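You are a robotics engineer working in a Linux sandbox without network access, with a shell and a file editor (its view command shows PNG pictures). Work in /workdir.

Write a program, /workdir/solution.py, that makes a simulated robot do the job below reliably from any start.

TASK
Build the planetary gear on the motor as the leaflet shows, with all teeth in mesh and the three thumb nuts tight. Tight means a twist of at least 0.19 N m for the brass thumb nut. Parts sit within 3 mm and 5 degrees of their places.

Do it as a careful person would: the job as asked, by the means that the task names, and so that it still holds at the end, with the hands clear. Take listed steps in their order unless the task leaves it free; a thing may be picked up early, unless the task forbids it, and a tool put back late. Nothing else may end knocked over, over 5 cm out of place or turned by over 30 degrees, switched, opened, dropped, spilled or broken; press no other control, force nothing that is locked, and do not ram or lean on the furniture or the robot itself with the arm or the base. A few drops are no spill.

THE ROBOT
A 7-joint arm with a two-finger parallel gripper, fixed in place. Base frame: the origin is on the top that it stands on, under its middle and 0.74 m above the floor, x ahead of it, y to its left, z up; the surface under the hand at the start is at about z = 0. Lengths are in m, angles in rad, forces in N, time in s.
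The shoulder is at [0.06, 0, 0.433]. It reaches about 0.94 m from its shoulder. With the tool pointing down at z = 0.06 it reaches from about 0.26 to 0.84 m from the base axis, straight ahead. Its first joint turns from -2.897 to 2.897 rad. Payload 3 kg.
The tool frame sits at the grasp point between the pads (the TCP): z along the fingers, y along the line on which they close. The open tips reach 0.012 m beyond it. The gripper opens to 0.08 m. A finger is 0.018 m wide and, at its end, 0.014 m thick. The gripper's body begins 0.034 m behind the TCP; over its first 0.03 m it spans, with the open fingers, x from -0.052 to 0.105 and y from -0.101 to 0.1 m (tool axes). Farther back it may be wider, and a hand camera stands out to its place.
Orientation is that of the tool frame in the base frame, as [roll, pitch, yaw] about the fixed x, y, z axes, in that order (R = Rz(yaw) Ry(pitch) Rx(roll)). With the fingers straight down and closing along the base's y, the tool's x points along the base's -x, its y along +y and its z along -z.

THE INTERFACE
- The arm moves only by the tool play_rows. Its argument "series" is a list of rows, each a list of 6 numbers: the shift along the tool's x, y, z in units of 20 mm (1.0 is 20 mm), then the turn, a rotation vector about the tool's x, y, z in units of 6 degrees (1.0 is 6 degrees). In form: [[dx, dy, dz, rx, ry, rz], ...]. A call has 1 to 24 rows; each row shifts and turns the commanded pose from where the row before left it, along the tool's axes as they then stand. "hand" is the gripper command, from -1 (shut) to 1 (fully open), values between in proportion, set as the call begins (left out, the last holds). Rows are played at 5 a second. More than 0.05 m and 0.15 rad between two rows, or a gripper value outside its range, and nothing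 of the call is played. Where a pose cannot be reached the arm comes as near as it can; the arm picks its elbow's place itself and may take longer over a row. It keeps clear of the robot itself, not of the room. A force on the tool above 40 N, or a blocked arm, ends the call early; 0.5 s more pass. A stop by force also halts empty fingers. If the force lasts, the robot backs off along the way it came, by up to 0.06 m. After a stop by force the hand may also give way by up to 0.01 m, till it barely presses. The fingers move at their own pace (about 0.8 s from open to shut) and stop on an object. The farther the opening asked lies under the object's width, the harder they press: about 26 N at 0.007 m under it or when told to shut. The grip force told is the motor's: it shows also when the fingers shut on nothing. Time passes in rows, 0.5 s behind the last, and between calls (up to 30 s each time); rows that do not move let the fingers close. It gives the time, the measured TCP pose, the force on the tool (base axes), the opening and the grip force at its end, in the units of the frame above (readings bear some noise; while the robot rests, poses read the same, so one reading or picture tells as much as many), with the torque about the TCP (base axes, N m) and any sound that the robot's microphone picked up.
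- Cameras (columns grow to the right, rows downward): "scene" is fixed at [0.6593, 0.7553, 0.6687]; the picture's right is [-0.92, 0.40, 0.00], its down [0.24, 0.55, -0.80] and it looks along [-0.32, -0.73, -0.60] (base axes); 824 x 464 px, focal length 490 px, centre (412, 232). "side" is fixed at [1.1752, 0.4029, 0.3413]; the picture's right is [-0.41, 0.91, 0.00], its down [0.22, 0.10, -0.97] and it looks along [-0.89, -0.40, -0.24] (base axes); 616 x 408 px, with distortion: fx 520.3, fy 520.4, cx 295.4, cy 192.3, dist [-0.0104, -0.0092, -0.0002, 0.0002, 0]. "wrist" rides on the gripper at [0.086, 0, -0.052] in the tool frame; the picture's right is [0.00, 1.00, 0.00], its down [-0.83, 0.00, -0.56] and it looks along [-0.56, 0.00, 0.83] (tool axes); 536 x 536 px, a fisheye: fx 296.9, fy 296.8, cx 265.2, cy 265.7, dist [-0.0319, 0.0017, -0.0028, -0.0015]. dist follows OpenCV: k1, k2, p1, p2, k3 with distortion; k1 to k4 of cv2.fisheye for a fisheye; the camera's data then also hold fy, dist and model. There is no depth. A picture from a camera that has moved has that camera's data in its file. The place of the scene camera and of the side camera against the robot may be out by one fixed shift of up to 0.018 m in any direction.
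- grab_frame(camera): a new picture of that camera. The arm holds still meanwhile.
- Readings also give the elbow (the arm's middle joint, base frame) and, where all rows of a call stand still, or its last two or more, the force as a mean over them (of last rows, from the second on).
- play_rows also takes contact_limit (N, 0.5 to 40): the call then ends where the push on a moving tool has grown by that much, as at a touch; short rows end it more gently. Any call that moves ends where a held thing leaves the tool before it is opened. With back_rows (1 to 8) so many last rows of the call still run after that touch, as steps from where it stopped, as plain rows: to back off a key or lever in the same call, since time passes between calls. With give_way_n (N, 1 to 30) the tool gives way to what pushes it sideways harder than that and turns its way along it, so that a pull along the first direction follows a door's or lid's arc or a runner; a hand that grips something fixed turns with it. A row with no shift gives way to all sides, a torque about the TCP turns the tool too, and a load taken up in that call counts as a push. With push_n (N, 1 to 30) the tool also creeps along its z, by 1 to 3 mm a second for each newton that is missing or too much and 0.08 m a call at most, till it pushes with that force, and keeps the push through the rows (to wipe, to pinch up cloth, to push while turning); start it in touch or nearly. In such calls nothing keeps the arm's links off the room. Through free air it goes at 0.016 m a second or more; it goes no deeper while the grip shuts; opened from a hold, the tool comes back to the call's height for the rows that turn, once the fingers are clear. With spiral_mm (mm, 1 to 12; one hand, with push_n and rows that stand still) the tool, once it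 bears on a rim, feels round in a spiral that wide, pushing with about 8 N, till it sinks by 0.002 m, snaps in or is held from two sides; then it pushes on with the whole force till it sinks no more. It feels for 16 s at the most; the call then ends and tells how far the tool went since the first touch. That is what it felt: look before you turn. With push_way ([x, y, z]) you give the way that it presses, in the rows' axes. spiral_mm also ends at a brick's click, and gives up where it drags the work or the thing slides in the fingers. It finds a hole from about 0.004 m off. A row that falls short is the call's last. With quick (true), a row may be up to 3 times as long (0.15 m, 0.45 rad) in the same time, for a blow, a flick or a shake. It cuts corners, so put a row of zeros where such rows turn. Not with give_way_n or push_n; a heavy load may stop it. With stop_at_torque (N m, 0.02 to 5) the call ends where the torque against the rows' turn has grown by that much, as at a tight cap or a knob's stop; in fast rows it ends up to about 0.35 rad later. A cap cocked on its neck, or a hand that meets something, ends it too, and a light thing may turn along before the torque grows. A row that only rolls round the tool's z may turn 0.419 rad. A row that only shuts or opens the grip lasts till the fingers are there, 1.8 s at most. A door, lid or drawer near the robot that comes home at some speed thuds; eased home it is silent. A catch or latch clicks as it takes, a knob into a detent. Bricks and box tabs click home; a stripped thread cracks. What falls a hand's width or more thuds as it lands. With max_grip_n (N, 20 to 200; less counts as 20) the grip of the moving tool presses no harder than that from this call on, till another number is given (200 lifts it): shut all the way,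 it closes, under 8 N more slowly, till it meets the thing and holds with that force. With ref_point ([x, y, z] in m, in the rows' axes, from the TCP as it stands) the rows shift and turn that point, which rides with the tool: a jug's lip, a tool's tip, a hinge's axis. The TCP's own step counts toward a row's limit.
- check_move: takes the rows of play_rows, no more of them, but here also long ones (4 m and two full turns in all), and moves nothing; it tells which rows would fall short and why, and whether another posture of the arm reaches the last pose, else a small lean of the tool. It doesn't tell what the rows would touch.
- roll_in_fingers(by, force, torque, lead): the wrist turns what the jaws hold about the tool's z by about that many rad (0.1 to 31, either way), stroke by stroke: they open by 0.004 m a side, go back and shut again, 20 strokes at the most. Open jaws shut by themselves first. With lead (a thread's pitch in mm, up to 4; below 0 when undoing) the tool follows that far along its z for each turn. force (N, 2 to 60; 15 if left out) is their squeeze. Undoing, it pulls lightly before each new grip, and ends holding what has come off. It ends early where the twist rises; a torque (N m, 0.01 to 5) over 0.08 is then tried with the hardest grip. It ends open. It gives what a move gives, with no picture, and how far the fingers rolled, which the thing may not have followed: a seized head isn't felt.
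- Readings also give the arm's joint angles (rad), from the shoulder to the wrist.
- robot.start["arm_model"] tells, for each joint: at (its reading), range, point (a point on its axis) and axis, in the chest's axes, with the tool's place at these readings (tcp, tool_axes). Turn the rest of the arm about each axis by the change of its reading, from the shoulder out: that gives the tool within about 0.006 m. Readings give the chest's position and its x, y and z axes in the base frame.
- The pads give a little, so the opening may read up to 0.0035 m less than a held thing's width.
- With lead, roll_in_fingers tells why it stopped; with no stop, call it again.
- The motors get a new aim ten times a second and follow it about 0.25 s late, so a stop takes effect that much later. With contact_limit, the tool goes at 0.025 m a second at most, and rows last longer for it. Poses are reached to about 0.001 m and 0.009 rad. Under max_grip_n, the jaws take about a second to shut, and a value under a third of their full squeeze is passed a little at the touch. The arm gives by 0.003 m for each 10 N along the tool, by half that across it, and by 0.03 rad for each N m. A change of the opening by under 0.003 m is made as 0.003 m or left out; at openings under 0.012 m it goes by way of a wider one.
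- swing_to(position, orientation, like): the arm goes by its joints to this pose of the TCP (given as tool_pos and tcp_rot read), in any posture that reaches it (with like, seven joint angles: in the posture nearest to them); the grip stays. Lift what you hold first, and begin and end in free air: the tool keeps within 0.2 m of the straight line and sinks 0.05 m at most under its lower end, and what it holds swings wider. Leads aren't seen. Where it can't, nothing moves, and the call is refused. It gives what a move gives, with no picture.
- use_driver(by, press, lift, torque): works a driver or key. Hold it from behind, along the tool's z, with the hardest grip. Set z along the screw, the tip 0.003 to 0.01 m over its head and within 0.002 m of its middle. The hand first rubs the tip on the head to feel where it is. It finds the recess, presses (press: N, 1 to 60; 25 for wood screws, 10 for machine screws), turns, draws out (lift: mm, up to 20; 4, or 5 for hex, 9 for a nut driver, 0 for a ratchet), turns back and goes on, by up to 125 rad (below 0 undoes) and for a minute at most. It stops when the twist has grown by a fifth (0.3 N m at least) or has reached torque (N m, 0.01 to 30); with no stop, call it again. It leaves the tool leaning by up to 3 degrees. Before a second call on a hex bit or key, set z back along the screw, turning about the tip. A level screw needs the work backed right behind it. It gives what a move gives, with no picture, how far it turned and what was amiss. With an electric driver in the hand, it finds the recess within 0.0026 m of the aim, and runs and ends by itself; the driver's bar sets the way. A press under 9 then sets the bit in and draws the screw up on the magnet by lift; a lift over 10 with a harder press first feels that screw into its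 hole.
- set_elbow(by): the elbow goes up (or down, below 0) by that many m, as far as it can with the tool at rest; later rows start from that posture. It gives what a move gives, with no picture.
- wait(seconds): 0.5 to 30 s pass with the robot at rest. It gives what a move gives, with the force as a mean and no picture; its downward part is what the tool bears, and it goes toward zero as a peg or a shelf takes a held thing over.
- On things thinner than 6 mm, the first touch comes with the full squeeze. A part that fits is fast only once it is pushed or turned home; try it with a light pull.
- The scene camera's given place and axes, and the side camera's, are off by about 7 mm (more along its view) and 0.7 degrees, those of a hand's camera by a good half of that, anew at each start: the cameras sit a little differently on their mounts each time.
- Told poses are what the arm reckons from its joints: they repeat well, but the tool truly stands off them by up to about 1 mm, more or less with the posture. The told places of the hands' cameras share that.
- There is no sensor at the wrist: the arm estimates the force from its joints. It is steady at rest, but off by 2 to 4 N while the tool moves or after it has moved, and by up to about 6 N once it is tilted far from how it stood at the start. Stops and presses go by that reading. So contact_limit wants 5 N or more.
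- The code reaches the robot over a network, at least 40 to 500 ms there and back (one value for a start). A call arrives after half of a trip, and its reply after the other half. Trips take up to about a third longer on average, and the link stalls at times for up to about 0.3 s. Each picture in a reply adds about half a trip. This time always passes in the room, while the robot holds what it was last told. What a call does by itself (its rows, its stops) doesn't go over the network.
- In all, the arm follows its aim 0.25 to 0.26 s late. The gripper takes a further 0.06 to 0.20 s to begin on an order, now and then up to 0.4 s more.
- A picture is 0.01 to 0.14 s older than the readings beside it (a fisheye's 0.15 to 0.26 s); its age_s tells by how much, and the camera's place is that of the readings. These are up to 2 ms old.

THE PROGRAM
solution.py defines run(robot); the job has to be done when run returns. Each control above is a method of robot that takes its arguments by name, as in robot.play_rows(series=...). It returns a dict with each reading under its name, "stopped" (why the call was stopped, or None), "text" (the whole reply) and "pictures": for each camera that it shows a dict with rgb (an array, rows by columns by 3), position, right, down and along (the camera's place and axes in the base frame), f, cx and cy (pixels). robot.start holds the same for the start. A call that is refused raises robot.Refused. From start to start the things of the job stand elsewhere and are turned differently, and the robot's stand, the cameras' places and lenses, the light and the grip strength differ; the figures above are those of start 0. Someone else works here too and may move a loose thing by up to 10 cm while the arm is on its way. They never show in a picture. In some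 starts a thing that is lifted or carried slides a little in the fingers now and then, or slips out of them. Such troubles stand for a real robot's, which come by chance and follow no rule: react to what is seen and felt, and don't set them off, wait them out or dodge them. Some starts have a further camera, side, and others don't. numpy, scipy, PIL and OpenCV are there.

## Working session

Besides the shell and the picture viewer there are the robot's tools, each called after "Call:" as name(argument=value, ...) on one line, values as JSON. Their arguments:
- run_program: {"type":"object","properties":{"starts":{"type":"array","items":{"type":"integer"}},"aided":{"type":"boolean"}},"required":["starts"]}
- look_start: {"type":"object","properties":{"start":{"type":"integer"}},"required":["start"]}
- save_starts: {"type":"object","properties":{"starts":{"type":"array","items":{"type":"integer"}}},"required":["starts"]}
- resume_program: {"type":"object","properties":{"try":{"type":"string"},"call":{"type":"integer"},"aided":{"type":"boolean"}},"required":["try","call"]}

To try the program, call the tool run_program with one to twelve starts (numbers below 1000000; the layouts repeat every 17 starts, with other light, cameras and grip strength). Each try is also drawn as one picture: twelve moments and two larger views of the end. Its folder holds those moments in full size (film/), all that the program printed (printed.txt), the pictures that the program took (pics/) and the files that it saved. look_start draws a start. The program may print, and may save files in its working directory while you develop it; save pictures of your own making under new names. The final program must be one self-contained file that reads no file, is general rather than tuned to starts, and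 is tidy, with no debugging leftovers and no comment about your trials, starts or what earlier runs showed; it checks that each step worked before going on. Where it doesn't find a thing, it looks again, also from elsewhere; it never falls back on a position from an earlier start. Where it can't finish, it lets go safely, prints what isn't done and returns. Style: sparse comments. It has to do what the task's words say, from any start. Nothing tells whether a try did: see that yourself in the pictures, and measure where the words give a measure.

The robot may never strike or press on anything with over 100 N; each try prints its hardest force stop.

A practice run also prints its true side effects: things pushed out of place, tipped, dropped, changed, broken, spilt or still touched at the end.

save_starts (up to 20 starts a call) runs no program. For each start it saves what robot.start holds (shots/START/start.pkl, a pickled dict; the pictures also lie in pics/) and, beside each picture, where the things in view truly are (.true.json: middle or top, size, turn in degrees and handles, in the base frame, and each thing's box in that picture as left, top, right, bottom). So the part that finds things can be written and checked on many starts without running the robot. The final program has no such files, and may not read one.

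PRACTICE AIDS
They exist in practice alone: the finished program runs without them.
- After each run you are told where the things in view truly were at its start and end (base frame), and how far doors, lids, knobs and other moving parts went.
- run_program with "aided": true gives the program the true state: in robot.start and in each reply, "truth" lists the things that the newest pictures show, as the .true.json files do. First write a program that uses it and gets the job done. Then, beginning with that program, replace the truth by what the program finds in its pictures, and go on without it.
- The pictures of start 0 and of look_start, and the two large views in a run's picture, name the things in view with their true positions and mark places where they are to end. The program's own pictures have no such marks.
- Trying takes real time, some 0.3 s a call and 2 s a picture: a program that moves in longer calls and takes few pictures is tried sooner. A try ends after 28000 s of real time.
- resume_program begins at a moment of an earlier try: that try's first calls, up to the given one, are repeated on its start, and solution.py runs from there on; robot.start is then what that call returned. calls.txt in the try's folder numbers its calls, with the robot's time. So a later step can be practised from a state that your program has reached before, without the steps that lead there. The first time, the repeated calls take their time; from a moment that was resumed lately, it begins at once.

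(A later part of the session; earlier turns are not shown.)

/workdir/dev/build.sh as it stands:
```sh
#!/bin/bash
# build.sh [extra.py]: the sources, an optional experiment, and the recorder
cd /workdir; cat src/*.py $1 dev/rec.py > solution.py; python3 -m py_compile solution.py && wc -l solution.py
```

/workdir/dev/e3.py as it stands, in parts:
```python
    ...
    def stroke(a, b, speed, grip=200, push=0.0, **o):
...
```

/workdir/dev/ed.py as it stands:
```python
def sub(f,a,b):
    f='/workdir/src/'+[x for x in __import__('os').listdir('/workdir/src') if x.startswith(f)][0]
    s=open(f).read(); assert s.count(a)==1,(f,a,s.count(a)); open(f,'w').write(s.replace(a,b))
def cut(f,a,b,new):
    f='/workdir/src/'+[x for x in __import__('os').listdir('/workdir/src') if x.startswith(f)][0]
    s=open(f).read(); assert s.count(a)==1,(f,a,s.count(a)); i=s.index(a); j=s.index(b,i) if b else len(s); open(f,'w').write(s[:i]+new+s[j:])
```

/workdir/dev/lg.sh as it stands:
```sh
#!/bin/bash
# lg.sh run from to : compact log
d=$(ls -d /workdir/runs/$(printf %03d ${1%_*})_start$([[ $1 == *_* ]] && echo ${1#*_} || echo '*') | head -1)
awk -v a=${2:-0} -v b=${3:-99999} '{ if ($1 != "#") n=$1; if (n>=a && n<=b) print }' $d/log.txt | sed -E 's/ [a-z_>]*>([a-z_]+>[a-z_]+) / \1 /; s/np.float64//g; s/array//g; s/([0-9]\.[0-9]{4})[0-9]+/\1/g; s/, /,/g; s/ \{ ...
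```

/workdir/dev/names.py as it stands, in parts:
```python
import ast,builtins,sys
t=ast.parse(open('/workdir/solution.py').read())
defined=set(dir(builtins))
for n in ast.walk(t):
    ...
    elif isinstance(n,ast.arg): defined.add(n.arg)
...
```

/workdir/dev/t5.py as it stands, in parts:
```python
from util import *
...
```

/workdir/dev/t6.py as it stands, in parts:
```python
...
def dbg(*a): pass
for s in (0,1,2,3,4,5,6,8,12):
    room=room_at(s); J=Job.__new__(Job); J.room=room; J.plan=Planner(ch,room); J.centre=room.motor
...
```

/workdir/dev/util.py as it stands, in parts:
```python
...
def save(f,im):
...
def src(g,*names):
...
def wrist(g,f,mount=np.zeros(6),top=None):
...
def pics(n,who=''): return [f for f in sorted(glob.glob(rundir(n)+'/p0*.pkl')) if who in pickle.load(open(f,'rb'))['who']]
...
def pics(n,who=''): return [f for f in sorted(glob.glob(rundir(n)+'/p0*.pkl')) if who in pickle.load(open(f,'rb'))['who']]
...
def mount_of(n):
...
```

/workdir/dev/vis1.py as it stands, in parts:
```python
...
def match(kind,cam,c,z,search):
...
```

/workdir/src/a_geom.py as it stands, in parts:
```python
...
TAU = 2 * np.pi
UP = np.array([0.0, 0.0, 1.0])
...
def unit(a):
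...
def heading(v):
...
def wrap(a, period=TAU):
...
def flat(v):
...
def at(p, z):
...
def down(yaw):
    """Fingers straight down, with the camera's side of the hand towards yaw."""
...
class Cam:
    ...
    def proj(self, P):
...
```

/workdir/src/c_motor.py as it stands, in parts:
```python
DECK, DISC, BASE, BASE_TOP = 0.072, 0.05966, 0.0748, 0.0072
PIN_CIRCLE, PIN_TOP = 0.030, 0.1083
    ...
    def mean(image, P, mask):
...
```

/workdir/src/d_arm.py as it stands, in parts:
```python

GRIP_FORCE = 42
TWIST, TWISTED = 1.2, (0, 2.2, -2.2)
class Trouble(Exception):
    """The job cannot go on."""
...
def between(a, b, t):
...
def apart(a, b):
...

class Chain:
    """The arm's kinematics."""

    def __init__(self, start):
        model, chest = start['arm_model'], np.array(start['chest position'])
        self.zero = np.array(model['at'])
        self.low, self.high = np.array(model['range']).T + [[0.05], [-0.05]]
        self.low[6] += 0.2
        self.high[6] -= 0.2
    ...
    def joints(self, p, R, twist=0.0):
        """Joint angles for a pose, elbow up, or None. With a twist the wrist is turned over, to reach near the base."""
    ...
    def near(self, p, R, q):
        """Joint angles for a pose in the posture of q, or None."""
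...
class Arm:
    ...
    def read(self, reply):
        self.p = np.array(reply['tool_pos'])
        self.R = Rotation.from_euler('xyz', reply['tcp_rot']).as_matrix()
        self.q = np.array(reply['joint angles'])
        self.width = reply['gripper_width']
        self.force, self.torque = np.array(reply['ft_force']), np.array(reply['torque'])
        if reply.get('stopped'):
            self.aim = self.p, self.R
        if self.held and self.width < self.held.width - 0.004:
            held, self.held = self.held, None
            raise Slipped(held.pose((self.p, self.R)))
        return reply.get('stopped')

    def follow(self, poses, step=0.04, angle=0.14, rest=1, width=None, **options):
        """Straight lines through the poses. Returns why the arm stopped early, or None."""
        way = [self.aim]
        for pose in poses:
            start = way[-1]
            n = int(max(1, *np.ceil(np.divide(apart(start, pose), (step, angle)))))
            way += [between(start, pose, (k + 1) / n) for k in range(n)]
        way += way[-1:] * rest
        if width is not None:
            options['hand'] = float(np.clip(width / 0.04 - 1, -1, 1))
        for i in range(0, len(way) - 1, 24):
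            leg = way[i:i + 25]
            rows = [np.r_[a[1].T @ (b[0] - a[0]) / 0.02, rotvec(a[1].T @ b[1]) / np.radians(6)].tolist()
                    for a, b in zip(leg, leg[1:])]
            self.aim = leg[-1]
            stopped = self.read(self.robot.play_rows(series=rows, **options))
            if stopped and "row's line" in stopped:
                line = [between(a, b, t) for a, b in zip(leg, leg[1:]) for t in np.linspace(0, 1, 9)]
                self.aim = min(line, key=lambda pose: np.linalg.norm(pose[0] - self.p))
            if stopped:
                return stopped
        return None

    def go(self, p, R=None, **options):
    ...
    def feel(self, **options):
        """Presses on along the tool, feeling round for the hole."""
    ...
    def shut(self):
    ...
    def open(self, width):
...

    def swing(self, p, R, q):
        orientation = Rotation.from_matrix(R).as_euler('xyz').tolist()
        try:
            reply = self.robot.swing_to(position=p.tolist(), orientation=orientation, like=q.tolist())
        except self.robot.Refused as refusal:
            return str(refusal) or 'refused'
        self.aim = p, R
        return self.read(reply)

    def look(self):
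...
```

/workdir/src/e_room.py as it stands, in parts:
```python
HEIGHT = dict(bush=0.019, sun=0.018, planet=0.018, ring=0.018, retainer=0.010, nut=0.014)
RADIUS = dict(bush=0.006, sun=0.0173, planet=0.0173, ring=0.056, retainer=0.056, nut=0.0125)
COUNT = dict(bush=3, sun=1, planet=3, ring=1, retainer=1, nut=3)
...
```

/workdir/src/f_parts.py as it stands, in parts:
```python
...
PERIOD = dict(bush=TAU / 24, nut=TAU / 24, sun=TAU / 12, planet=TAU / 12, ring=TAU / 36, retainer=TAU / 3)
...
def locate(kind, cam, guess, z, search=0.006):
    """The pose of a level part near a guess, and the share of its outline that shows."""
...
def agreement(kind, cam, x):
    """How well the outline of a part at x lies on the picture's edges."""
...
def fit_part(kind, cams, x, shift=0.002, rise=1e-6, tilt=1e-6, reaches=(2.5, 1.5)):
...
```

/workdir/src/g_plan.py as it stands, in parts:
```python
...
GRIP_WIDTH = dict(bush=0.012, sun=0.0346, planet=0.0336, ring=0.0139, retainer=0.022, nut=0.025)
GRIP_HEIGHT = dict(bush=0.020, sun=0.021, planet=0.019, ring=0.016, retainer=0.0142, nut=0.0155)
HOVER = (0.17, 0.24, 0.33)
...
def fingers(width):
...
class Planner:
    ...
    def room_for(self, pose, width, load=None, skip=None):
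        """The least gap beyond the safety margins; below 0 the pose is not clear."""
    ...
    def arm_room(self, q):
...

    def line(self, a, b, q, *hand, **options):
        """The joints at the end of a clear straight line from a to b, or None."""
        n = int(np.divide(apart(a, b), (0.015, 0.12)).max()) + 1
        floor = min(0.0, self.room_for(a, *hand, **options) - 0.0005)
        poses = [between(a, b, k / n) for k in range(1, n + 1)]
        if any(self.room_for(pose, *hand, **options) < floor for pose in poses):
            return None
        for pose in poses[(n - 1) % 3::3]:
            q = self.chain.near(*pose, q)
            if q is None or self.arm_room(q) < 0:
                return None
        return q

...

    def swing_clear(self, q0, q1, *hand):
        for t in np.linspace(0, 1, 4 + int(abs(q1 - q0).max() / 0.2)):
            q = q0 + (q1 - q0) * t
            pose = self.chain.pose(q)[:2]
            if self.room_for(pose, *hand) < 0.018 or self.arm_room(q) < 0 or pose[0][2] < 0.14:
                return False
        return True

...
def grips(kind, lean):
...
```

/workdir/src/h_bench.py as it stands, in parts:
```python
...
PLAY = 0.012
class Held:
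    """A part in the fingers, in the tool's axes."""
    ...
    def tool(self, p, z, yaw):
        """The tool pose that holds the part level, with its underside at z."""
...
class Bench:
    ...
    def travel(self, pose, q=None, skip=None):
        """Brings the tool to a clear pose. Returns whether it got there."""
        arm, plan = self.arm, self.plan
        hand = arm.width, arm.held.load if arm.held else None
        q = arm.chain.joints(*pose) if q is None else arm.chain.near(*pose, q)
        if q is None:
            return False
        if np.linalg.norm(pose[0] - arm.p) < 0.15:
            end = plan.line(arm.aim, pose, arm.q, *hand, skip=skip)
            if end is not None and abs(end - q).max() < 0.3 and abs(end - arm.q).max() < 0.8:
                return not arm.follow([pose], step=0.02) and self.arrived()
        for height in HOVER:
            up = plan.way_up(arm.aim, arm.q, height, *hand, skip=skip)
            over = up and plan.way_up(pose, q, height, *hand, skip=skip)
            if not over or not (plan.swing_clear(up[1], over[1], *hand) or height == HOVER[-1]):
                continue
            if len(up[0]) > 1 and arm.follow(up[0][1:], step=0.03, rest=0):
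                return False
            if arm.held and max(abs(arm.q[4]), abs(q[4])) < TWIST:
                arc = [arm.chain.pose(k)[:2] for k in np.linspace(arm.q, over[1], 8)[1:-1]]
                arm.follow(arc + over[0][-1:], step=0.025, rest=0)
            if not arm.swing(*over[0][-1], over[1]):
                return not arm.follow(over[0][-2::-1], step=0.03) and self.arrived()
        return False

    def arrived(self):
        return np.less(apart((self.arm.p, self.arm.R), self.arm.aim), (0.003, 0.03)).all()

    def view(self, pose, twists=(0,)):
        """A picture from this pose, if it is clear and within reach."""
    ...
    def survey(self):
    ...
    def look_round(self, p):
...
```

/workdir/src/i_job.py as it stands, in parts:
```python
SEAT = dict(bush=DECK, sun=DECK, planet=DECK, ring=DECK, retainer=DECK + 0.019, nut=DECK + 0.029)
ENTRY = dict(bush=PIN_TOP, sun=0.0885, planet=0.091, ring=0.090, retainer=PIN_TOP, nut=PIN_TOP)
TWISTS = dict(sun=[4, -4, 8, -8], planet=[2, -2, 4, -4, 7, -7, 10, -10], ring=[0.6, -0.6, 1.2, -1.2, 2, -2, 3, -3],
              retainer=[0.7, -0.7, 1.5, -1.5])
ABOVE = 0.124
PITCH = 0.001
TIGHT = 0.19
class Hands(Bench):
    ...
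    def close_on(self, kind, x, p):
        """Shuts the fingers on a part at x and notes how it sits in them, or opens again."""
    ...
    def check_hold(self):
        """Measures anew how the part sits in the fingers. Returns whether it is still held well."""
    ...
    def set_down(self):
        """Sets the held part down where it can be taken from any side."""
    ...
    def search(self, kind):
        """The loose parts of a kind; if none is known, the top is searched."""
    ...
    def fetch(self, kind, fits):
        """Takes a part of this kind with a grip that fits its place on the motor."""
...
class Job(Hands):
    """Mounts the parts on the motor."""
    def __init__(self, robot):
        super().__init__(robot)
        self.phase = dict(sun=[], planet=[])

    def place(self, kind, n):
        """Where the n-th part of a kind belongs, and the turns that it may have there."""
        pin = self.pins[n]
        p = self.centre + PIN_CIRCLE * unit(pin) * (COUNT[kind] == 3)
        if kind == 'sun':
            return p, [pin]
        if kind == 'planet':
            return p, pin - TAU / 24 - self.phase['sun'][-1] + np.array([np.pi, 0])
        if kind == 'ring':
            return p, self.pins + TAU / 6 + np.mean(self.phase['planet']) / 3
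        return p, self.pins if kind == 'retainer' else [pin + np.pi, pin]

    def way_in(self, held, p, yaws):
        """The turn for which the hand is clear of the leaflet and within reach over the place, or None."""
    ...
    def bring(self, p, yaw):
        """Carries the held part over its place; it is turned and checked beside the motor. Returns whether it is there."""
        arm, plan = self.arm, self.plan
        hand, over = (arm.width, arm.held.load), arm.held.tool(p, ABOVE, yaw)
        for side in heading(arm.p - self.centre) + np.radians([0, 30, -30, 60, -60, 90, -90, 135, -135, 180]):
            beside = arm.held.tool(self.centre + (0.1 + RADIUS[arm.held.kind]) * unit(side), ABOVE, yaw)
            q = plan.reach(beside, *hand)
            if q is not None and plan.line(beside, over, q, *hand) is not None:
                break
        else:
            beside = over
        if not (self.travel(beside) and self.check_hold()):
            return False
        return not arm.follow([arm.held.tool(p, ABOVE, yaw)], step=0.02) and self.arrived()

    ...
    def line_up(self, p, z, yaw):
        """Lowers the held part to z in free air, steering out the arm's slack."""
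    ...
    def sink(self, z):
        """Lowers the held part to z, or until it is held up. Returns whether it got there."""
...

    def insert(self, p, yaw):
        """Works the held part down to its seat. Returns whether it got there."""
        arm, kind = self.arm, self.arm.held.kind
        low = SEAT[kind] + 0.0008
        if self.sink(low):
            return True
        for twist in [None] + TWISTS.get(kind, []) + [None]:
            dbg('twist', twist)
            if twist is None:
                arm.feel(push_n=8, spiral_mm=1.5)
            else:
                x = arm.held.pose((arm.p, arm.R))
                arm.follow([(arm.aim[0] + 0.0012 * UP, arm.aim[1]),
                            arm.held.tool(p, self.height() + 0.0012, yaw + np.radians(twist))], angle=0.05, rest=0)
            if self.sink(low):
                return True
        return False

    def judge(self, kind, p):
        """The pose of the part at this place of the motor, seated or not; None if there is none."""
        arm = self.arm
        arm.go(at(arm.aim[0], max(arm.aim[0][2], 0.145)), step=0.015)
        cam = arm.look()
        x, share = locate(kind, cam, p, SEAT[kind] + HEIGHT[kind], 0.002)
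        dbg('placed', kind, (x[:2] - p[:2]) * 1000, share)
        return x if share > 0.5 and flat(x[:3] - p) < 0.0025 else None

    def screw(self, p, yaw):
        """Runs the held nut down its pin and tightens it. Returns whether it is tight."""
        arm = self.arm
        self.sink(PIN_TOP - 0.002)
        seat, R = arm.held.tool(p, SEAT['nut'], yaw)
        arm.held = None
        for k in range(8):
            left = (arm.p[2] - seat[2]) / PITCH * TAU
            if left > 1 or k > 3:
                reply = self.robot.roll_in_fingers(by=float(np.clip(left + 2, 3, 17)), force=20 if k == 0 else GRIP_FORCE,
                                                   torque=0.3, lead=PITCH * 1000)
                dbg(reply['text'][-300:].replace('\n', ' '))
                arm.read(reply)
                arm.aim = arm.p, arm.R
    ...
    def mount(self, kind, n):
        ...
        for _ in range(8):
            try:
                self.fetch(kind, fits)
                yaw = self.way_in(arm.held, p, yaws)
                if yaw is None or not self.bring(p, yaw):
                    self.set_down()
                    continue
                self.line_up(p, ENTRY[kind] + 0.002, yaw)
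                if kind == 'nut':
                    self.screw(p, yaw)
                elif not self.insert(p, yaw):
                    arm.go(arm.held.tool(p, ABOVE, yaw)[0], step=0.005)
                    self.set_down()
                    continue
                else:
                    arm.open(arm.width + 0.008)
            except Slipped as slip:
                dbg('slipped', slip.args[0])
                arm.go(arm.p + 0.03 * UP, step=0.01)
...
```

```bash
cd /workdir && grep "^   #" runs/020_start35/log.txt | sed 's/   # //' | tr '\n' ' ' | sed 's/YAW/\n/g' | cut -c1-900
```

```text
 start [(-58.0, 0.108)] profile [-0.05 -0.13 -0.14 -0.1   0.    0.05  0.04  0.06  0.    0.   -0.08  0.04 -0.05 -0.08 -0.13 -0.18 -0.07 -0.08 -0.02 -0.05 -0.09  0.04  0.02] [36.7 36.7 36.7 36.7 36.7 36.7 36.7 36.7 36.7 36.7 36.7 36.7 36.7 36.7 36.7 36.7 36.7 36.7 36.7 36.7 36.7 36.7 36.7] profile [ 0.14  0.15  0.2   0.09  0.1  -0.08 -0.01 -0.1  -0.08 -0.12 -0.09  0.08  0.19  0.17  0.15  0.16  0.05 -0.05 -0.12 -0.06 -0.08  0.1   0.28] [23.7 23.7 23.8 24.1 24.1 24.1 24.1 24.1 23.8 23.7 23.7 23.7 23.8 23.8 24.1 24.1 24.1 24.1 24.1 23.8 23.7 23.7 23.7] 
 profile [(-59.0, 0.108)] end 0.08 [-0.5  0.4  1.4] 0.0237 
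 undone [(-59.0, 0.108)] end 0.04 [-0.2  0.2  1.2] 0.0244 
 20 slow [(-59.0, 0.108)] end -0.07 [-1.2  0.   2. ] 0.0244 
 20 slow [(-59.0, 0.108)] end 0.0 [-2.2 -0.5  1.5] 0.0243 
 24 slow [(-59.0, 0.108)] end 0.05 [-0.3 -1.3  1. ] 0.0241 
 full slow [(-60.0, 0.108)] end -0.01 [-0.4 -1.6  1.7] 0.0241 
 full slow [(-60.0, 0.108)] end 0.21 [-1.9 -1.8  3.2] 0.0241 
 full 0.2 [(-60.0, 0.108)] end -0.1 [-2.  -0.9  0.8] 0.0243 
 full 0.41 [(-60.0, 0.108)] end 0.07 [-0.7 -2.1  0.5] 0.0243 
 full 0.41 [(-60.0, 0.108)] end -0.1 [-0.8 -0.7  0.9] 0.0243 
 quick [(-61.0, 0.108)] end 0.08 [-3.6 -8.9  2.4] 0.0241 
 push 3 [(-61.0, 0.108)] end -0.12 [-1.1 -0.1  0.3] 0.0237 
 undone [(-61.0, 0.108)] end -0.13 [-1.5 -1.8  1.8] 0.0246 
 20 fast [(-61.0, 0.108)] end -0.23 [-1.4 -0.7 -0.4] 0.0246 
 20 fast [(-61.0, 0.108)] end -0.15 [-0.1 -0.9  1.5] 0.0237 
 undone [(-60.0, 0.108)] the twist at the wrist rose to the torque asked for 0.035 
 roll 15 0.19 [(-60.0, 0.108)] end -0.14 [-1.7 -1.7  2.6] 0.0237 
 undone [(-59.0, 0.108)] the twist at the wrist rose to the torque asked for 0.017 
 roll 42 0.19 [(-60.0, 0.108)] end -0.17 [-1.  -1.7  1.3] 0.0237 
 undone [(-59.0, 0.108)] the twist at the wrist rose to the torque asked for 1.641 
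 roll 42 0.25 [(-60.0, 0.108)] end 0.02 [ 0.  -1.9  0.4] 0.0237 
 undone [(-59.0, 0.108)] None 3.002 
 roll 42 0.5 [(-60.0, 0.108)] 
```

```bash
cd /workdir/dev && grep "# phase\|# placed\|# close\|twist" ../runs/019_start47/log.txt | cut -c1-120 | tr -d '\n' | sed 's/   # / | /g'; python3 - <<'E'
from util import *
src(globals(),'a','b_c','b_e','c','d','e','f','g')
F=pics('19_47','judge'); ims=[]
for f in F[-2:]:
    cam=wrist(globals(),f,mount_of('19_47')); c=cam.proj(np.array([.088,.478,.09])).astype(int)
    ims.append(cv2.resize(cam.rgb[max(c[1]-150,0):max(c[1]-150,0)+300,c[0]-150:c[0]+150],None,fx=1.8,fy=1.8,interpolation=cv2.INTER_CUBIC))
    print(); print([(t['name'][:6],t['centre'],t['yaw']) for t in cam.d['truth'] if 'gear' in t['name'] and t['centre'][2]>.05])
save('a.png',np.hstack(ims))
E
```

```text
 | close 7 [0.0882 0.4773 0.    ] 44.99845043515309 [134.8883 254.8883  14.8883] [ 0.0019 -0.0005  0.0095 -0.0035  0.0 | placed bush [ 0.5581 -1.1696] 0.6585365853658537 | placed bush [0.0404 0.3444] 0.5487804878048781 | placed bush [ 0.2181 -0.0582] 0.7073170731707317 | placed sun [0.0153 0.0284] 0.9571428571428572 | phase [-0.3267] | placed planet [-0.274  -0.2448] 0.9320754716981132 | phase [0.5027] | placed planet [-0.2333  0.3753] 0.8867924528301887 | phase [0.5027 0.2585] | placed planet [-0.1347 -0.2628] 0.8150943396226416 | phase [0.5027 0.2585 0.3259] | twist None | twist 0.6 | twist -0.6 | twist 1.2 | twist -1.2 | twist 2 | twist -2 | twist 3 | twist -3 | twist None | placed ring [-1.7096 -0.4872] 0.3003412969283277
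[('sun ge', [0.088, 0.477, 0.081], 43.0), ('planet', [0.067, 0.498, 0.081], 1.0), ('planet', [0.08, 0.449, 0.081], 90.0), ('planet', [0.118, 0.485, 0.081], -150.0)]

[('sun ge', [0.088, 0.477, 0.081], 50.0), ('ring g', [0.087, 0.477, 0.091], -5.0), ('planet', [0.067, 0.498, 0.081], -3.0), ('planet', [0.081, 0.449, 0.081], 88.0), ('planet', [0.118, 0.485, 0.081], -161.0)]
```

View /workdir/dev/a.png

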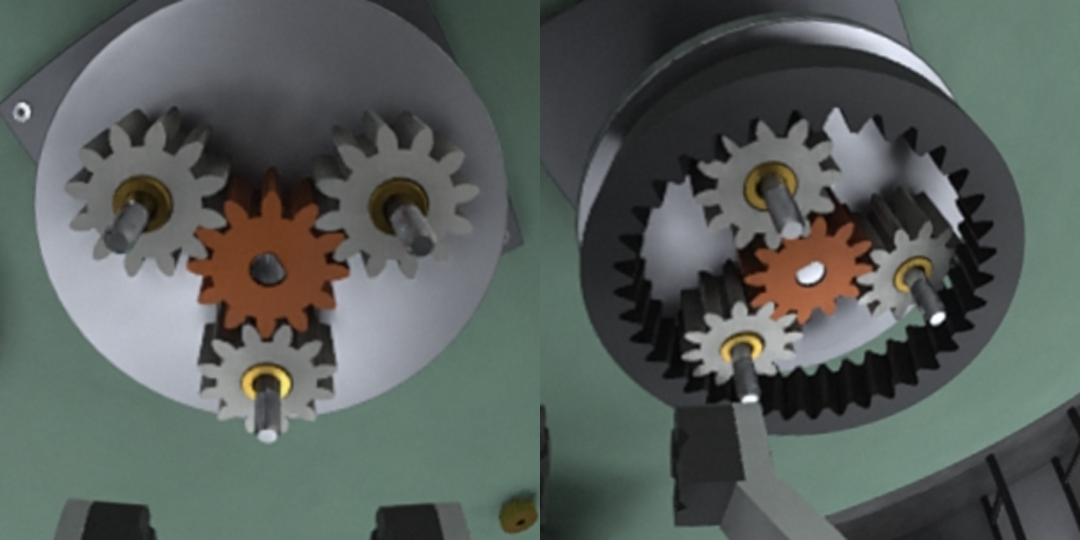

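```bash
cd /workdir; n=$(grep -n "===== ring" runs/019_start47/log.txt | cut -d: -f1); tail -n +$n runs/019_start47/log.txt | sed -E 's/ T\[[^]]*\]//; s/ [a-z_>]*>([a-z_]+) / \1 /; s/\{[^}]*\}//; s/, /,/g; s/ t[0-9.]+ play_//' | grep -v PIC | cut -c1-135 | sed -n '9,42p'; echo ...; W=170 dev/lg.sh 19_47 334 341 | sed -E 's/ r\[[^]]*\]//'
```

```text
241 t449.3 swing swing n0  p[235.7,293.9,170.0] r[3.136,0.0,-2.005] F[-0.6,-0.5,0.0] w0.0257 g0.1  
242 travel n7  p[236.1,293.7,44.7] r[3.138,-0.002,-2.004] F[-0.45,-0.8,0.1] w0.0257 g0.0  
   # before [0.191  0.3147 0.018  0.0879 0.     0.    ] 0.7961904761904762
244 take n10  p[235.9,294.0,15.9] r[3.138,-0.002,-2.004] F[-2.1,0.2,1.4] w0.0257 g0.0  
245 shut n3  p[235.9,293.9,16.0] r[3.14,-0.001,-2.006] F[-2.06,0.2,1.62] w0.0134 g21.9  
   # gripped [0.1911 0.3148 0.018  5.8468 0.     0.    ] 0.7454128440366973 0.0134
247 take n4  p[236.1,293.6,45.0] r[3.14,-0.002,-2.003] F[-2.0,-0.3,0.1] w0.0134 g22.1  
248 travel n6  p[235.9,293.4,170.2] r[3.14,-0.002,-2.005] F[-0.7,0.7,-1.5] w0.0134 g22.0  
249 travel n24  p[19.2,327.0,170.5] r[3.142,-0.005,1.285] F[0.4,-1.3,-1.4] w0.0134 g22.2  
250 travel n4  p[-16.0,318.6,170.5] r[3.138,0.0,1.838] F[-0.5,-0.2,-1.4] w0.0134 g21.6  
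251 t471.5 swing swing n0  p[-15.8,319.0,170.0] r[3.138,0.0,1.836] F[-1.3,-0.5,0.2] w0.0134 g22.5  
252 travel n4  p[-15.8,318.9,140.3] r[3.138,0.0,1.836] F[-1.99,0.12,-0.95] w0.0134 g21.2  
   # in hand [-0.112   0.0355  0.0001 -1.1264 -0.     -0.    ] 0.7437070938215103
254 bring n9  p[40.3,464.8,139.1] r[3.138,0.0,1.836] F[-1.3,-0.7,-0.3] w0.0132 g21.8  
255 line_up n9  p[40.6,464.3,114.5] r[3.138,0.0,1.836] F[-2.0,-0.5,0.6] w0.0132 g21.4  
256 line_up n2  p[40.5,464.4,111.7] r[3.138,0.0,1.836] F[-1.8,-0.3,0.5] w0.0132 g21.8  
257 line_up n1  p[41.3,465.0,109.5] r[3.138,0.0,1.836] F[-2.3,-0.5,0.0] w0.0132 g21.7  
258 line_up n1  p[40.2,464.5,108.1] r[3.138,0.0,1.836] F[-2.3,-0.3,-0.1] w0.0132 g21.8  
259 line_up n1  p[40.2,464.4,108.0] r[3.14,-0.009,1.836] F[-1.9,0.0,0.2] w0.0132 g22.2  
   # lined up [ 0.3791  0.0726 -0.0001] [-0.0063 -0.0038  0.001 ]
260 sink n22  p[40.4,464.8,94.0] r[3.14,-0.009,1.836] F[-1.4,-0.3,-0.3] w0.0132 g21.7  
   # sink 77.9 False
261 sink n6  p[40.3,465.0,92.0] r[3.138,-0.009,1.836] F[-0.6,-0.6,0.0] w0.0132 g21.7 stopped in row 6: the force on the tool changed by
   # sink 76.0 True
262 sink n4  p[40.2,465.1,92.0] r[3.138,-0.009,1.836] F[-1.3,-1.4,1.6] w0.0132 g22.5 stopped in row 4: the force on the tool changed by
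   # sink 76.0 True
   # twist None
263 feel n2  p[40.8,464.4,91.1] r[3.14,-0.009,1.824] F[-0.3,-1.18,7.76] w0.0132 g21.6  {'the tool went since the first touch': [0.0007,
264 sink n3  p[40.6,464.3,91.1] r[3.14,-0.009,1.84] F[0.1,0.0,11.6] w0.0132 g21.7  
   # sink 75.0 True
265 sink n1  p[40.4,464.0,91.1] r[3.14,-0.009,1.84] F[0.0,1.4,6.5] w0.0132 g22.4  
   # twist 0.6
266 insert n2  p[40.7,463.1,91.3] r[3.133,-0.004,1.857] F[-2.3,0.9,4.3] w0.0132 g22.1  
267 sink n3  p[41.0,462.7,91.2] r[3.133,-0.002,1.857] F[-0.7,-0.2,1.7] w0.0132 g22.5 stopped in row 3: the force on the tool changed by
...
334 PIC mount>fetch>take>look
   # before [0.2331 0.3633 0.018  0.1181 0.     0.    ] 0.8285
335 t651.4 play_ fetch>take n10 {'contact_limit': 8} p[278.1,344.2,16.3] F[-0.9,-0.8,0.8] w0.0259 g0.1  
336 t653.2 play_ close_on>shut n3 {'max_grip_n': 42,'hand': -1.0} p[278.2,344.0,16.2] F[-0.81,-0.79,1.2] w0.0134 g22.0  
337 PIC mount>fetch>take>close_on>look
   # gripped [0.2329 0.3635 0.018  5.8772 0.     0.    ] 0.7752 0.0134
338 t655.3 play_ fetch>take n4 p[278.0,343.9,45.5] F[-0.2,-0.5,-0.6] w0.0 g17.3 stopped in row 4: the held thing left the tool; the commanded pose 
   # slipped [ 0.2327  0.3634  0.0472 -0.4055  0.0021 -0.0022]
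339 t656.9 play_ mount n4 p[278.1,343.3,75.7] F[0.1,-0.2,-0.6] w0.0 g17.0  
340 t658.7 play_ view>travel n5 p[277.5,343.4,169.8] F[0.7,-0.1,1.2] w0.0 g17.6  
341 t660.0 swing travel>swing n0 p[238.7,376.8,227.5] F[-0.8,0.6,-1.0] w0.0 g17.9  
```

```bash
cd /workdir/dev; cat > slips.py <<'E'
import sys,glob,re,numpy as np
for d in sorted(sum((glob.glob(f'/workdir/runs/{int(r):03d}_*') for r in sys.argv[1:]),[])):
    L=open(d+'/log.txt').read().split('\n'); out=[]; kind=''; t0=0; path=0; last=None; picks=0; g=0
    for l in L:
        if l.startswith('   # close'): c=np.array(re.findall(r'-?\d+\.\d*',l)[:2],float)
        if '=====' in l: kind=l.split()[2]
        m=re.match(r'(\d+) t([\d.]+) \S+ (\S+) .* p\[([^\]]*)\]',l)
        if m:
            t=float(m[2]); who=m[3].split('>')[-1]; p=np.array(m[4].split(','),float)
            if last is not None: path+=np.linalg.norm(p-last)
            last=p
            if 'close_on>shut' in m[3]: t0=t; path=0; picks+=1; g=float(re.search(r' g([\d.]+)',l)[1])
        if '# slipped' in l: out.append(f'SLIP {kind} {who} {t-t0:.0f}s {path:.0f}mm r{np.linalg.norm(last[:2]-c*1000):.0f}')
        if '# in hand' in l:
            v=re.findall(r'-?\d+\.\d*(?:e-?\d+)?',l)
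            if abs(float(v[2]))>1: out.append(f'slide {kind} {float(v[2]):.1f}')
    print(d[-12:].split('/')[-1],f'g{g:.0f} picks{picks}',*out,sep=' | ')
E
python3 slips.py 19
```

```text
019_start0 | g26 picks2
019_start35 | g28 picks15
019_start36 | g33 picks16 | slide sun -4.0
019_start37 | g34 picks13
019_start38 | g32 picks12 | slide sun -4.0 | slide planet -4.2
019_start40 | g38 picks17 | SLIP nut travel 4s 146mm r202 | SLIP nut travel 4s 145mm r305
019_start42 | g20 picks6
019_start47 | g22 picks11 | SLIP ring travel 4s 111mm r151 | SLIP ring take 2s 29mm r232
```

```bash
cd /workdir; grep -h "joint 4\|short" runs/018_start3/log.txt | cut -c1-420 | sed -E 's/ T\[[^]]*\]//; s/ F\[[^]]*\]//' | head -3; cat runs/01[89]_*/log.txt | grep -v "^   #" | grep -oE " g[0-9.]+ [a-z].*" | sed -E 's/^ g[0-9.]+ //; s/[0-9.-]+/N/g' | cut -c1-100 | sort | uniq -c | sort -rn | head -12;  cat runs/01[89]_*/log.txt | grep -o "REFUSED.*" | sort | uniq -c; W=150 dev/lg.sh 19_40 517 524 | sed -E 's/ F\[[^]]*\]//'
```

```text
320 t565.7 play_ mount>fetch>take>travel n12 {} p[143.4, 276.6, 168.0] r[-3.14, 0.002, 1.761] w0.0256 g0.0  {'out of reach, approached as far as the arm can': 'row 6 (row 6: joint 4 at its end (1 is at the shoulder); short by 0.009 m and 0.0 rad)'}
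330 t590.6 play_ mount>fetch>take>travel n12 {} p[143.4, 276.5, 167.4] r[-3.14, -0.003, 1.761] w0.0256 g0.1  {'out of reach, approached as far as the arm can': 'row 6 (row 6: joint 4 at its end (1 is at the shoulder); short by 0.009 m and 0.0 rad)'}
348 t625.3 play_ mount>fetch>take>travel n12 {} p[143.2, 276.5, 168.6] r[-3.138, 0.003, 1.763] w0.0256 g0.1  {'out of reach, approached as far as the arm can': 'row 6 (row 6: joint 4 at its end (1 is at the shoulder); short by 0.01 m and 0.0 rad)'}
     96 stopped in row N: the force on the tool changed by as much as was asked; the commanded pose now lies
      9 the twist at the wrist rose to the torque asked for {'fingers rolled': N, 'strokes': N}
      7 stopped in row N: the held thing left the tool; the commanded pose is now the measured one {'heard':
      7 stopped in row N: it sank and bears again, or is held from two sides; the commanded pose is now the 
      4 stopped in row N: the held thing left the tool; the commanded pose is now the measured one 
     43 REFUSED it found no way there; nothing moved
517 t1120.0 play_ close_on>shut n3 {'max_grip_n': 42,'hand': -1.0} p[178.6,213.0,18.3] r[-3.141,-0.398,2.881] w0.0237 g37.9  
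518 PIC mount>fetch>take>close_on>look
   # gripped [0.1771 0.2133 0.014  2.8798 0.     0.    ] 0.6730 0.0237
519 t1121.6 play_ fetch>take n4 p[178.2,212.5,46.3] r[-3.141,-0.398,2.883] w0.0237 g37.6  
520 t1139.6 play_ set_down>travel n6 p[178.4,212.1,171.7] r[-3.141,-0.4,2.881] w0.0237 g38.3  
521 swing_to travel>swing REFUSED it found no way there; nothing moved
522 swing_to travel>swing REFUSED it found no way there; nothing moved
523 swing_to travel>swing REFUSED it found no way there; nothing moved
524 swing_to travel>swing REFUSED it found no way there; nothing moved
```

```bash
cd /workdir/dev && python3 - <<'E'
from ed import *
cut('g',"    def line(self, a, b, q,","    def swing_clear",'''    def clear(self, a, b, *hand, **options):
        """Whether the straight line from a to b is clear, or at least gets no tighter than a is."""
        floor = min(0.0, self.room_for(a, *hand, **options) - 0.0005)
        return all(self.room_for(pose, *hand, **options) >= floor for pose in steps(a, b, 0.015, 0.12))

    def joints_along(self, way, q):
        """The joints at the end of straight lines through the poses, or None."""
        for a, b in zip(way, way[1:]):
            for pose in steps(a, b, 0.045, 0.36):
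                q = None if q is None else self.chain.near(*pose, q)
                if q is None or self.arm_room(q) < 0:
                    return None
        return q

    def ways_up(self, pose, height, *hand, **options):
        """Clear ways from a pose to free air."""
        p, R = pose
        if p[2] > height - 0.012:
            yield [pose]
            return
        outward = unit(heading(p - self.chain.shoulder))
        ways = [UP, -R[:, 2] / abs(R[2, 2]), UP + 0.6 * outward, UP + 1.2 * outward,
                UP - 0.5 * self.room.leaflet_axes[:, 0], UP - 0.5 * outward]
        for first in ways[:2] if R[2, 2] > -0.999 else ways[:1]:
            middle = p + first * max(0.045 - p[2], 0.0), R
            for way in ways if self.clear(pose, middle, *hand, **options) else ():
                top = middle[0] + way * (height - middle[0][2]), R
                if self.room_for(top, *hand, **options) > 0.02 and self.clear(middle, top, *hand, **options):
                    yield [pose, middle, top]

    def way_up(self, pose, q, height, *hand, **options):
        """A way to free air that the arm can follow from the joints q, and the joints at its end; or None."""
        for way in self.ways_up(pose, height, *hand, **options):
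            end = self.joints_along(way, q)
            if end is not None:
                return way, end
        return None

''')
sub('d',"class Chain:",'''def steps(a, b, step, angle):
    n = int(max(1, *np.ceil(np.divide(apart(a, b), (step, angle)))))
    return [between(a, b, (k + 1) / n) for k in range(n)]


class Chain:''')
sub('d','''            start = way[-1]
            n = int(max(1, *np.ceil(np.divide(apart(start, pose), (step, angle)))))
            way += [between(start, pose, (k + 1) / n) for k in range(n)]
''','''            way += steps(way[-1], pose, step, angle)
''')
sub('d',"    def follow(self, poses,",'''    def posture(self):
        """The joints for the aim, without the drift of the elbow; or None."""
        return self.q if abs(self.q[4]) > TWIST else self.chain.joints(*self.aim)

    def follow(self, poses,''')
sub('d',"self.width = reply['gripper_width']","self.width, self.grip = reply['gripper_width'], reply['gripper_force']")
sub('d',"self.force, self.torque = np.array(reply['ft_force']), np.array(reply['torque'])","self.force = np.array(reply['ft_force'])")
sub('d',"GRIP_FORCE = 42","GRIP_FORCE = 38")
sub('d',"    def swing(self",'''    def roll(self, **options):
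        """Turns what the fingers hold, stroke by stroke. Returns whether the twist rose to the torque asked for."""
        self.held = None
        stopped = self.read(self.robot.roll_in_fingers(**options))
        self.aim = self.p, self.R
        return 'twist' in (stopped or '')

    def swing(self''')
cut('h',"        if np.linalg.norm(pose[0] - arm.p) < 0.15:","    def arrived",'''        if np.linalg.norm(pose[0] - arm.p) < 0.15 and plan.clear(arm.aim, pose, *hand, skip=skip):
            end = plan.joints_along([arm.aim, pose], arm.posture())
            if end is not None and abs(end - q).max() < 0.3 and abs(end - arm.q).max() < 0.8:
                if not arm.follow([pose], step=0.02) and self.arrived():
                    return True
        for height in HOVER:
            over = plan.way_up(pose, q, height, *hand, skip=skip)
            if over and self.rise(height, *hand, skip=skip) and self.cross(over[0][-1], over[1], hand, height == HOVER[-1]):
                return not arm.follow(over[0][-2::-1], step=0.03) and self.arrived()
        return False

    def rise(self, height, *hand, skip=None):
        """Lifts the tool to free air. Returns whether it got there."""
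        arm, plan = self.arm, self.plan
        up = plan.way_up(arm.aim, arm.posture(), height, *hand, skip=skip)
        way = up[0] if up else max(plan.ways_up(arm.aim, height, *hand, skip=skip), default=None,
                                   key=lambda way: -abs(flat(way[-1][0] - arm.chain.shoulder) - 0.4))
        return way is not None and (len(way) == 1 or not arm.follow(way[1:], step=0.03, rest=0))

    def cross(self, pose, q, hand, high):
        """Goes through free air to a pose with the joints q; a load is carried gently. Returns whether it got there."""
        arm = self.arm
        if high or self.plan.swing_clear(arm.q, q, *hand):
            if arm.held and max(abs(arm.q[4]), abs(q[4])) < TWIST:
                arc = [arm.chain.pose(k)[:2] for k in np.linspace(arm.q, q, 8)[1:-1]]
                arm.follow(arc + [pose], step=0.025, rest=0)
            if not arm.swing(*pose, q):
                return True
            if self.plan.clear(arm.aim, pose, *hand):
                arm.follow([pose], step=0.025)
                return not arm.swing(*pose, q) or self.arrived()
        return False

''')
sub('i',"if q is not None and plan.line(beside, over, q, *hand) is not None:","if plan.joints_along([beside, over], q) is not None and plan.clear(beside, over, *hand):")
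sub('i',"        return p, self.pins if kind == 'retainer' else [pin + np.pi, pin]","""        if kind == 'nut':
            return p, [heading(p - self.arm.chain.shoulder) + TAU * 5 / 8]
        return p, self.pins if kind == 'retainer' else [pin + np.pi, pin]""")
cut('i',"    def insert(self","",'''    def insert(self, p, yaw):
        """Works the held part down to its seat. Returns whether it got there."""
        arm, kind = self.arm, self.arm.held.kind
        low = SEAT[kind] + 0.0008
        self.line_up(p, ENTRY[kind] + 0.002, yaw)
        for twist in [0, None] + TWISTS.get(kind, []) + [None]:
            dbg('twist', twist)
            if twist is None:
                arm.feel(push_n=8, spiral_mm=1.5)
            elif twist:
                arm.follow([(arm.aim[0] + 0.0012 * UP, arm.aim[1]),
                            arm.held.tool(p, self.height() + 0.0012, yaw + np.radians(twist))], angle=0.05, rest=0)
            there = self.sink(low)
            if there and RADIUS[kind] < 0.03:
                return True
            # A part may have slid in the fingers, and a wide one may have tilted in them.
            held, level = arm.held, self.check_hold()
            if level and self.height() < low + 0.0012:
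                return True
            if not level:
                arm.held = held
            if there and not level:
                arm.go(held.tool(p, ENTRY[kind] + 0.012, yaw)[0], step=0.004)
                if not self.check_hold():
                    return False
                self.line_up(p, ENTRY[kind] + 0.002, yaw)
        return False

    def measure(self, kind, p):
        """The pose of a level part at its place, at whatever height it rests; None if there is none."""
        ahead = heading(p - self.arm.chain.shoulder)
        cams = [self.view((at(p, 0.155), down(ahead + a))) for a in np.radians([105, 225, 345])]
        cams = list(filter(None, cams))
        found = [locate(kind, cam, p, z, 0.003)[0] for cam in cams[:2]
                 for z in np.arange(SEAT[kind], PIN_TOP + 0.001, 0.0015) + HEIGHT[kind]]
        x = max(found, key=lambda x: sum(agreement(kind, cam, x) for cam in cams), default=None)
        if x is None:
            return None
        x, share = fit_part(kind, cams, x, rise=0.002)
        dbg('measured', kind, (x[:3] - at(p, SEAT[kind] + HEIGHT[kind])) * 1000, share)
        return x if share > 0.45 and flat(x[:3] - p) < 0.005 else None

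    def judge(self, kind, p):
        """The pose of the part that the fingers have left at this place, or None."""
        arm = self.arm
        arm.go(at(arm.aim[0], max(arm.aim[0][2], 0.145)), step=0.015)
        x, share = locate(kind, arm.look(), p, SEAT[kind] + HEIGHT[kind], 0.002)
        dbg('placed', kind, (x[:2] - p[:2]) * 1000, share)
        return x if share > 0.55 and flat(x[:3] - p) < 0.0011 else self.measure(kind, p)

    def regrip(self, kind, x, yaws):
        """Takes up a part that rests above its seat. Returns whether it is in the fingers."""
        arm = self.arm
        arm.open(GRIP_WIDTH[kind] + 0.008)
        for yaw, grip in itertools.product(yaws, grips(kind, 0)):
            yaw += wrap(x[3] - yaw, PERIOD[kind]) * (kind not in ('bush', 'nut'))
            p, R = grip.pose(x, yaw)
            p[2] += x[2] - HEIGHT[kind]
            if grip.final and self.travel((at(p, 0.155), R)):
                if not arm.go(p, step=0.004, contact_limit=8):
                    self.close_on(kind, np.r_[x[:3], yaw, 0, 0], p)
                arm.go(p + (ABOVE + HEIGHT[kind] - x[2]) * UP, step=0.004)
                return bool(arm.held)
        return False

    def screw(self, p, yaw):
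        """Runs the held nut down its pin. Returns whether it has come near its seat."""
        arm = self.arm
        self.line_up(p, PIN_TOP + 0.002, yaw)
        self.sink(PIN_TOP - 0.002)
        left = PIN_TOP - SEAT['nut']
        for force in (20,) + (GRIP_FORCE,) * 5:
            arm.roll(by=min(left / PITCH * TAU + 1, 17), force=force, torque=0.3, lead=PITCH * 1000)
            arm.open(GRIP_WIDTH['nut'] + PLAY)
            arm.go(at(arm.aim[0], 0.14), step=0.01)
            self.travel((at(p, 0.14), down(yaw)))
            cam, top = arm.look(), SEAT['nut'] + HEIGHT['nut']
            x = max((np.r_[at(p, top + z), 0, 0, 0] for z in np.arange(0, 0.008, 0.0005)), key=lambda x: agreement('nut', cam, x))
            x, share = fit_part('nut', [cam], x, shift=0.0003, rise=0.002)
            dbg('nut', x[:3] * 1000, share)
            left = max(x[2] - top, 0.0)
            if share < 0.45 or arm.go(at(p, SEAT['nut'] + GRIP_HEIGHT['nut'] + left), step=0.005, contact_limit=8):
                return False
            if left < 0.0007:
                return True
        return False

    def tighten(self, p, yaw):
        """Turns the nut on with the hardest grip. Returns whether it holds the twist that makes it tight."""
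        arm, p, stalls = self.arm, at(p, SEAT['nut'] + GRIP_HEIGHT['nut']), 0
        for _ in range(24):
            arm.go(p, down(yaw + 0.8))
            arm.shut()
            widths, strokes = [arm.width], np.interp(arm.grip, (22, 32), (8, 2))
            for a in (0.4, 0.0, -0.4, -0.8):
                arm.go(p, down(yaw + a), angle=0.41 if stalls % 3 == 2 else 0.07, rest=0)
                widths.append(arm.width)
            arm.open(GRIP_WIDTH['nut'] + PLAY)
            # Once the nut stands, the pads ride over its corners.
            stalls += np.ptp(widths) > 0.00022
            dbg('stroke', np.array(widths) * 1000, stalls)
            if stalls >= strokes and arm.roll(by=2.0, force=GRIP_FORCE, torque=TIGHT + 0.01):
                arm.open(GRIP_WIDTH['nut'] + PLAY)
                return True
        return False

    def read_phases(self):
        """Notes how the teeth of the mounted gears stand."""
        cam = self.view((at(self.centre, 0.15), down(heading(self.centre - self.arm.chain.shoulder) + TAU * 5 / 8)))
        for kind, phases in self.phase.items():
            for n in range(len(phases) if cam else 0):
                x, share = locate(kind, cam, self.place(kind, n)[0], DECK + HEIGHT[kind], 0.002)
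                if share > 0.5:
                    phases[n] = wrap(x[3] - self.pins[n] - (kind == 'planet') * TAU / 24, TAU / 12)
        dbg('phases', self.phase)

    def fit_in(self, kind, p, yaws):
        """Brings the held part to its seat and lets go, or sets it down again. Returns whether it is on the motor."""
        arm = self.arm
        yaw = self.way_in(arm.held, p, yaws)
        if yaw is not None and self.bring(p, yaw):
            if kind == 'nut':
                self.tight = self.screw(p, yaw) and self.tighten(p, yaw)
                return True
            if self.insert(p, yaw):
                arm.open(arm.width + 0.008)
                return True
            arm.go(at(arm.aim[0], arm.held.tool(p, ABOVE, yaw)[0][2]), step=0.005)
        self.set_down()
        return False

    def mount(self, kind, n):
        """Mounts the n-th part of a kind."""
        arm, x = self.arm, None

        def fits(grip):
            return self.way_in(Held(kind, np.r_[0, 0, HEIGHT[kind], 0, 0, 0], grip.pose((0, 0), 0)), p, yaws) is not None

        self.tight = False
        for _ in range(8):
            if kind in ('planet', 'ring') and x is None:
                self.read_phases()
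            p, yaws = self.place(kind, n)
            try:
                if x is None or not self.regrip(kind, x, yaws):
                    self.fetch(kind, fits)
                x = self.judge(kind, p) if self.fit_in(kind, p, yaws) else None
            except Slipped as slip:
                dbg('slipped', slip.args[0])
                arm.go(at(arm.p, max(arm.p[2] + 0.03, 0.145 * (flat(arm.p - self.centre) < 0.1))), step=0.01)
                self.look_round(at(slip.args[0], 0.0))
                x = self.measure(kind, p) if flat(slip.args[0][:3] - p) < 0.02 else None
            if x is not None and x[2] < SEAT[kind] + HEIGHT[kind] + 0.0018:
                if kind in self.phase:
                    self.phase[kind].append(0.0)
                if kind == 'nut' and not self.tight:
                    raise Trouble('the nut does not get tight')
                return
        raise Trouble(f'the {kind} does not go on')

    def leave(self):
        """Sets down what the fingers hold and takes the hand clear."""
        arm = self.arm
        if self.plan is None:
            return
        try:
            if arm.held:
                self.set_down()
        except (Trouble, Slipped):
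            if arm.held:
                arm.go(at(arm.aim[0], 0.0), step=0.004, contact_limit=6)
                arm.open(arm.width + PLAY)
        if not self.rise(HOVER[1], arm.width):
            arm.go(arm.aim[0] + 0.05 * UP, step=0.01)


def run(robot):
    job = Job(robot)
    to_do = [(kind, n) for kind in COUNT for n in range(COUNT[kind])]
    try:
        job.survey()
        while to_do:
            dbg('=====', *to_do[0])
            job.mount(*to_do[0])
            to_do.pop(0)
    except (Trouble, robot.Refused) as trouble:
        print(f'Stopped: {trouble}. Not done:', ', '.join(f'{kind} {n + 1}' for kind, n in to_do))
    job.leave()
''')
sub('i',"        self.phase = dict(sun=[], planet=[])\n","        self.phase, self.tight = dict(sun=[], planet=[]), False\n")
E
cd ..; dev/build.sh && python3 dev/names.py; cd dev;  sed -i 's/for s in (0,1,2,3,4,5,6,8,12)/for s in (0,3,6,8)/' t6.py; python3 t6.py
```

```text
1522 solution.py
undefined set()
unused {'hit'}
0 7
3 bush[0.318 0.365]:(-0.58, 2.2) s0.0 view0.12 retainer[0.217 0.097]:(0, 2.2) s0.0 view0.18 12
6 ring[0.243 0.139]:(0, 0) s0.0 view0.3 retainer[ 0.286 -0.057]:(0, 0) s0.0 view0.3 nut[0.177 0.213]:(-0.4, 2.2) s0.0 view0.12 6
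8 3
```

```bash
cd /workdir/dev && python3 - <<'E'
from ed import *
sub('i',"return p, self.pins + TAU / 6 + np.mean(self.phase['planet']) / 3","return p, self.pins + TAU / 6 + heading(unit(12 * np.array(self.phase['planet'])).sum(0)) / 36")
sub('i','''                if x is None or not self.regrip(kind, x, yaws):
                    self.fetch(kind, fits)
''','''                if x is None:
                    self.fetch(kind, fits)
                elif not self.regrip(kind, x, yaws):
                    x = self.measure(kind, p)
                    continue
''')
E
cd ..; dev/build.sh; cat > dev/sum.sh <<'E'
#!/bin/bash
# sum.sh RUN: how each try ended
for d in /workdir/runs/$(printf %03d $1)_*; do echo "${d##*/}: $(grep -c ===== $d/log.txt) steps, twists $(grep -c '# twist [^0]\|# twist 0\.' $d/log.txt), measured $(grep -c '# measured' $d/log.txt), grips $(grep -c '# grip ' $d/log.txt), strokes $(grep -c '# stroke' $d/log.txt), refused $(grep -c REFUSED $d/log.txt), short $(grep -c 'out of reach' $d/log.txt) $(head -c 200 $d/printed.txt | tr '\n' ' ')"; done
E
chmod +x dev/sum.sh
```

```text
1525 solution.py
```

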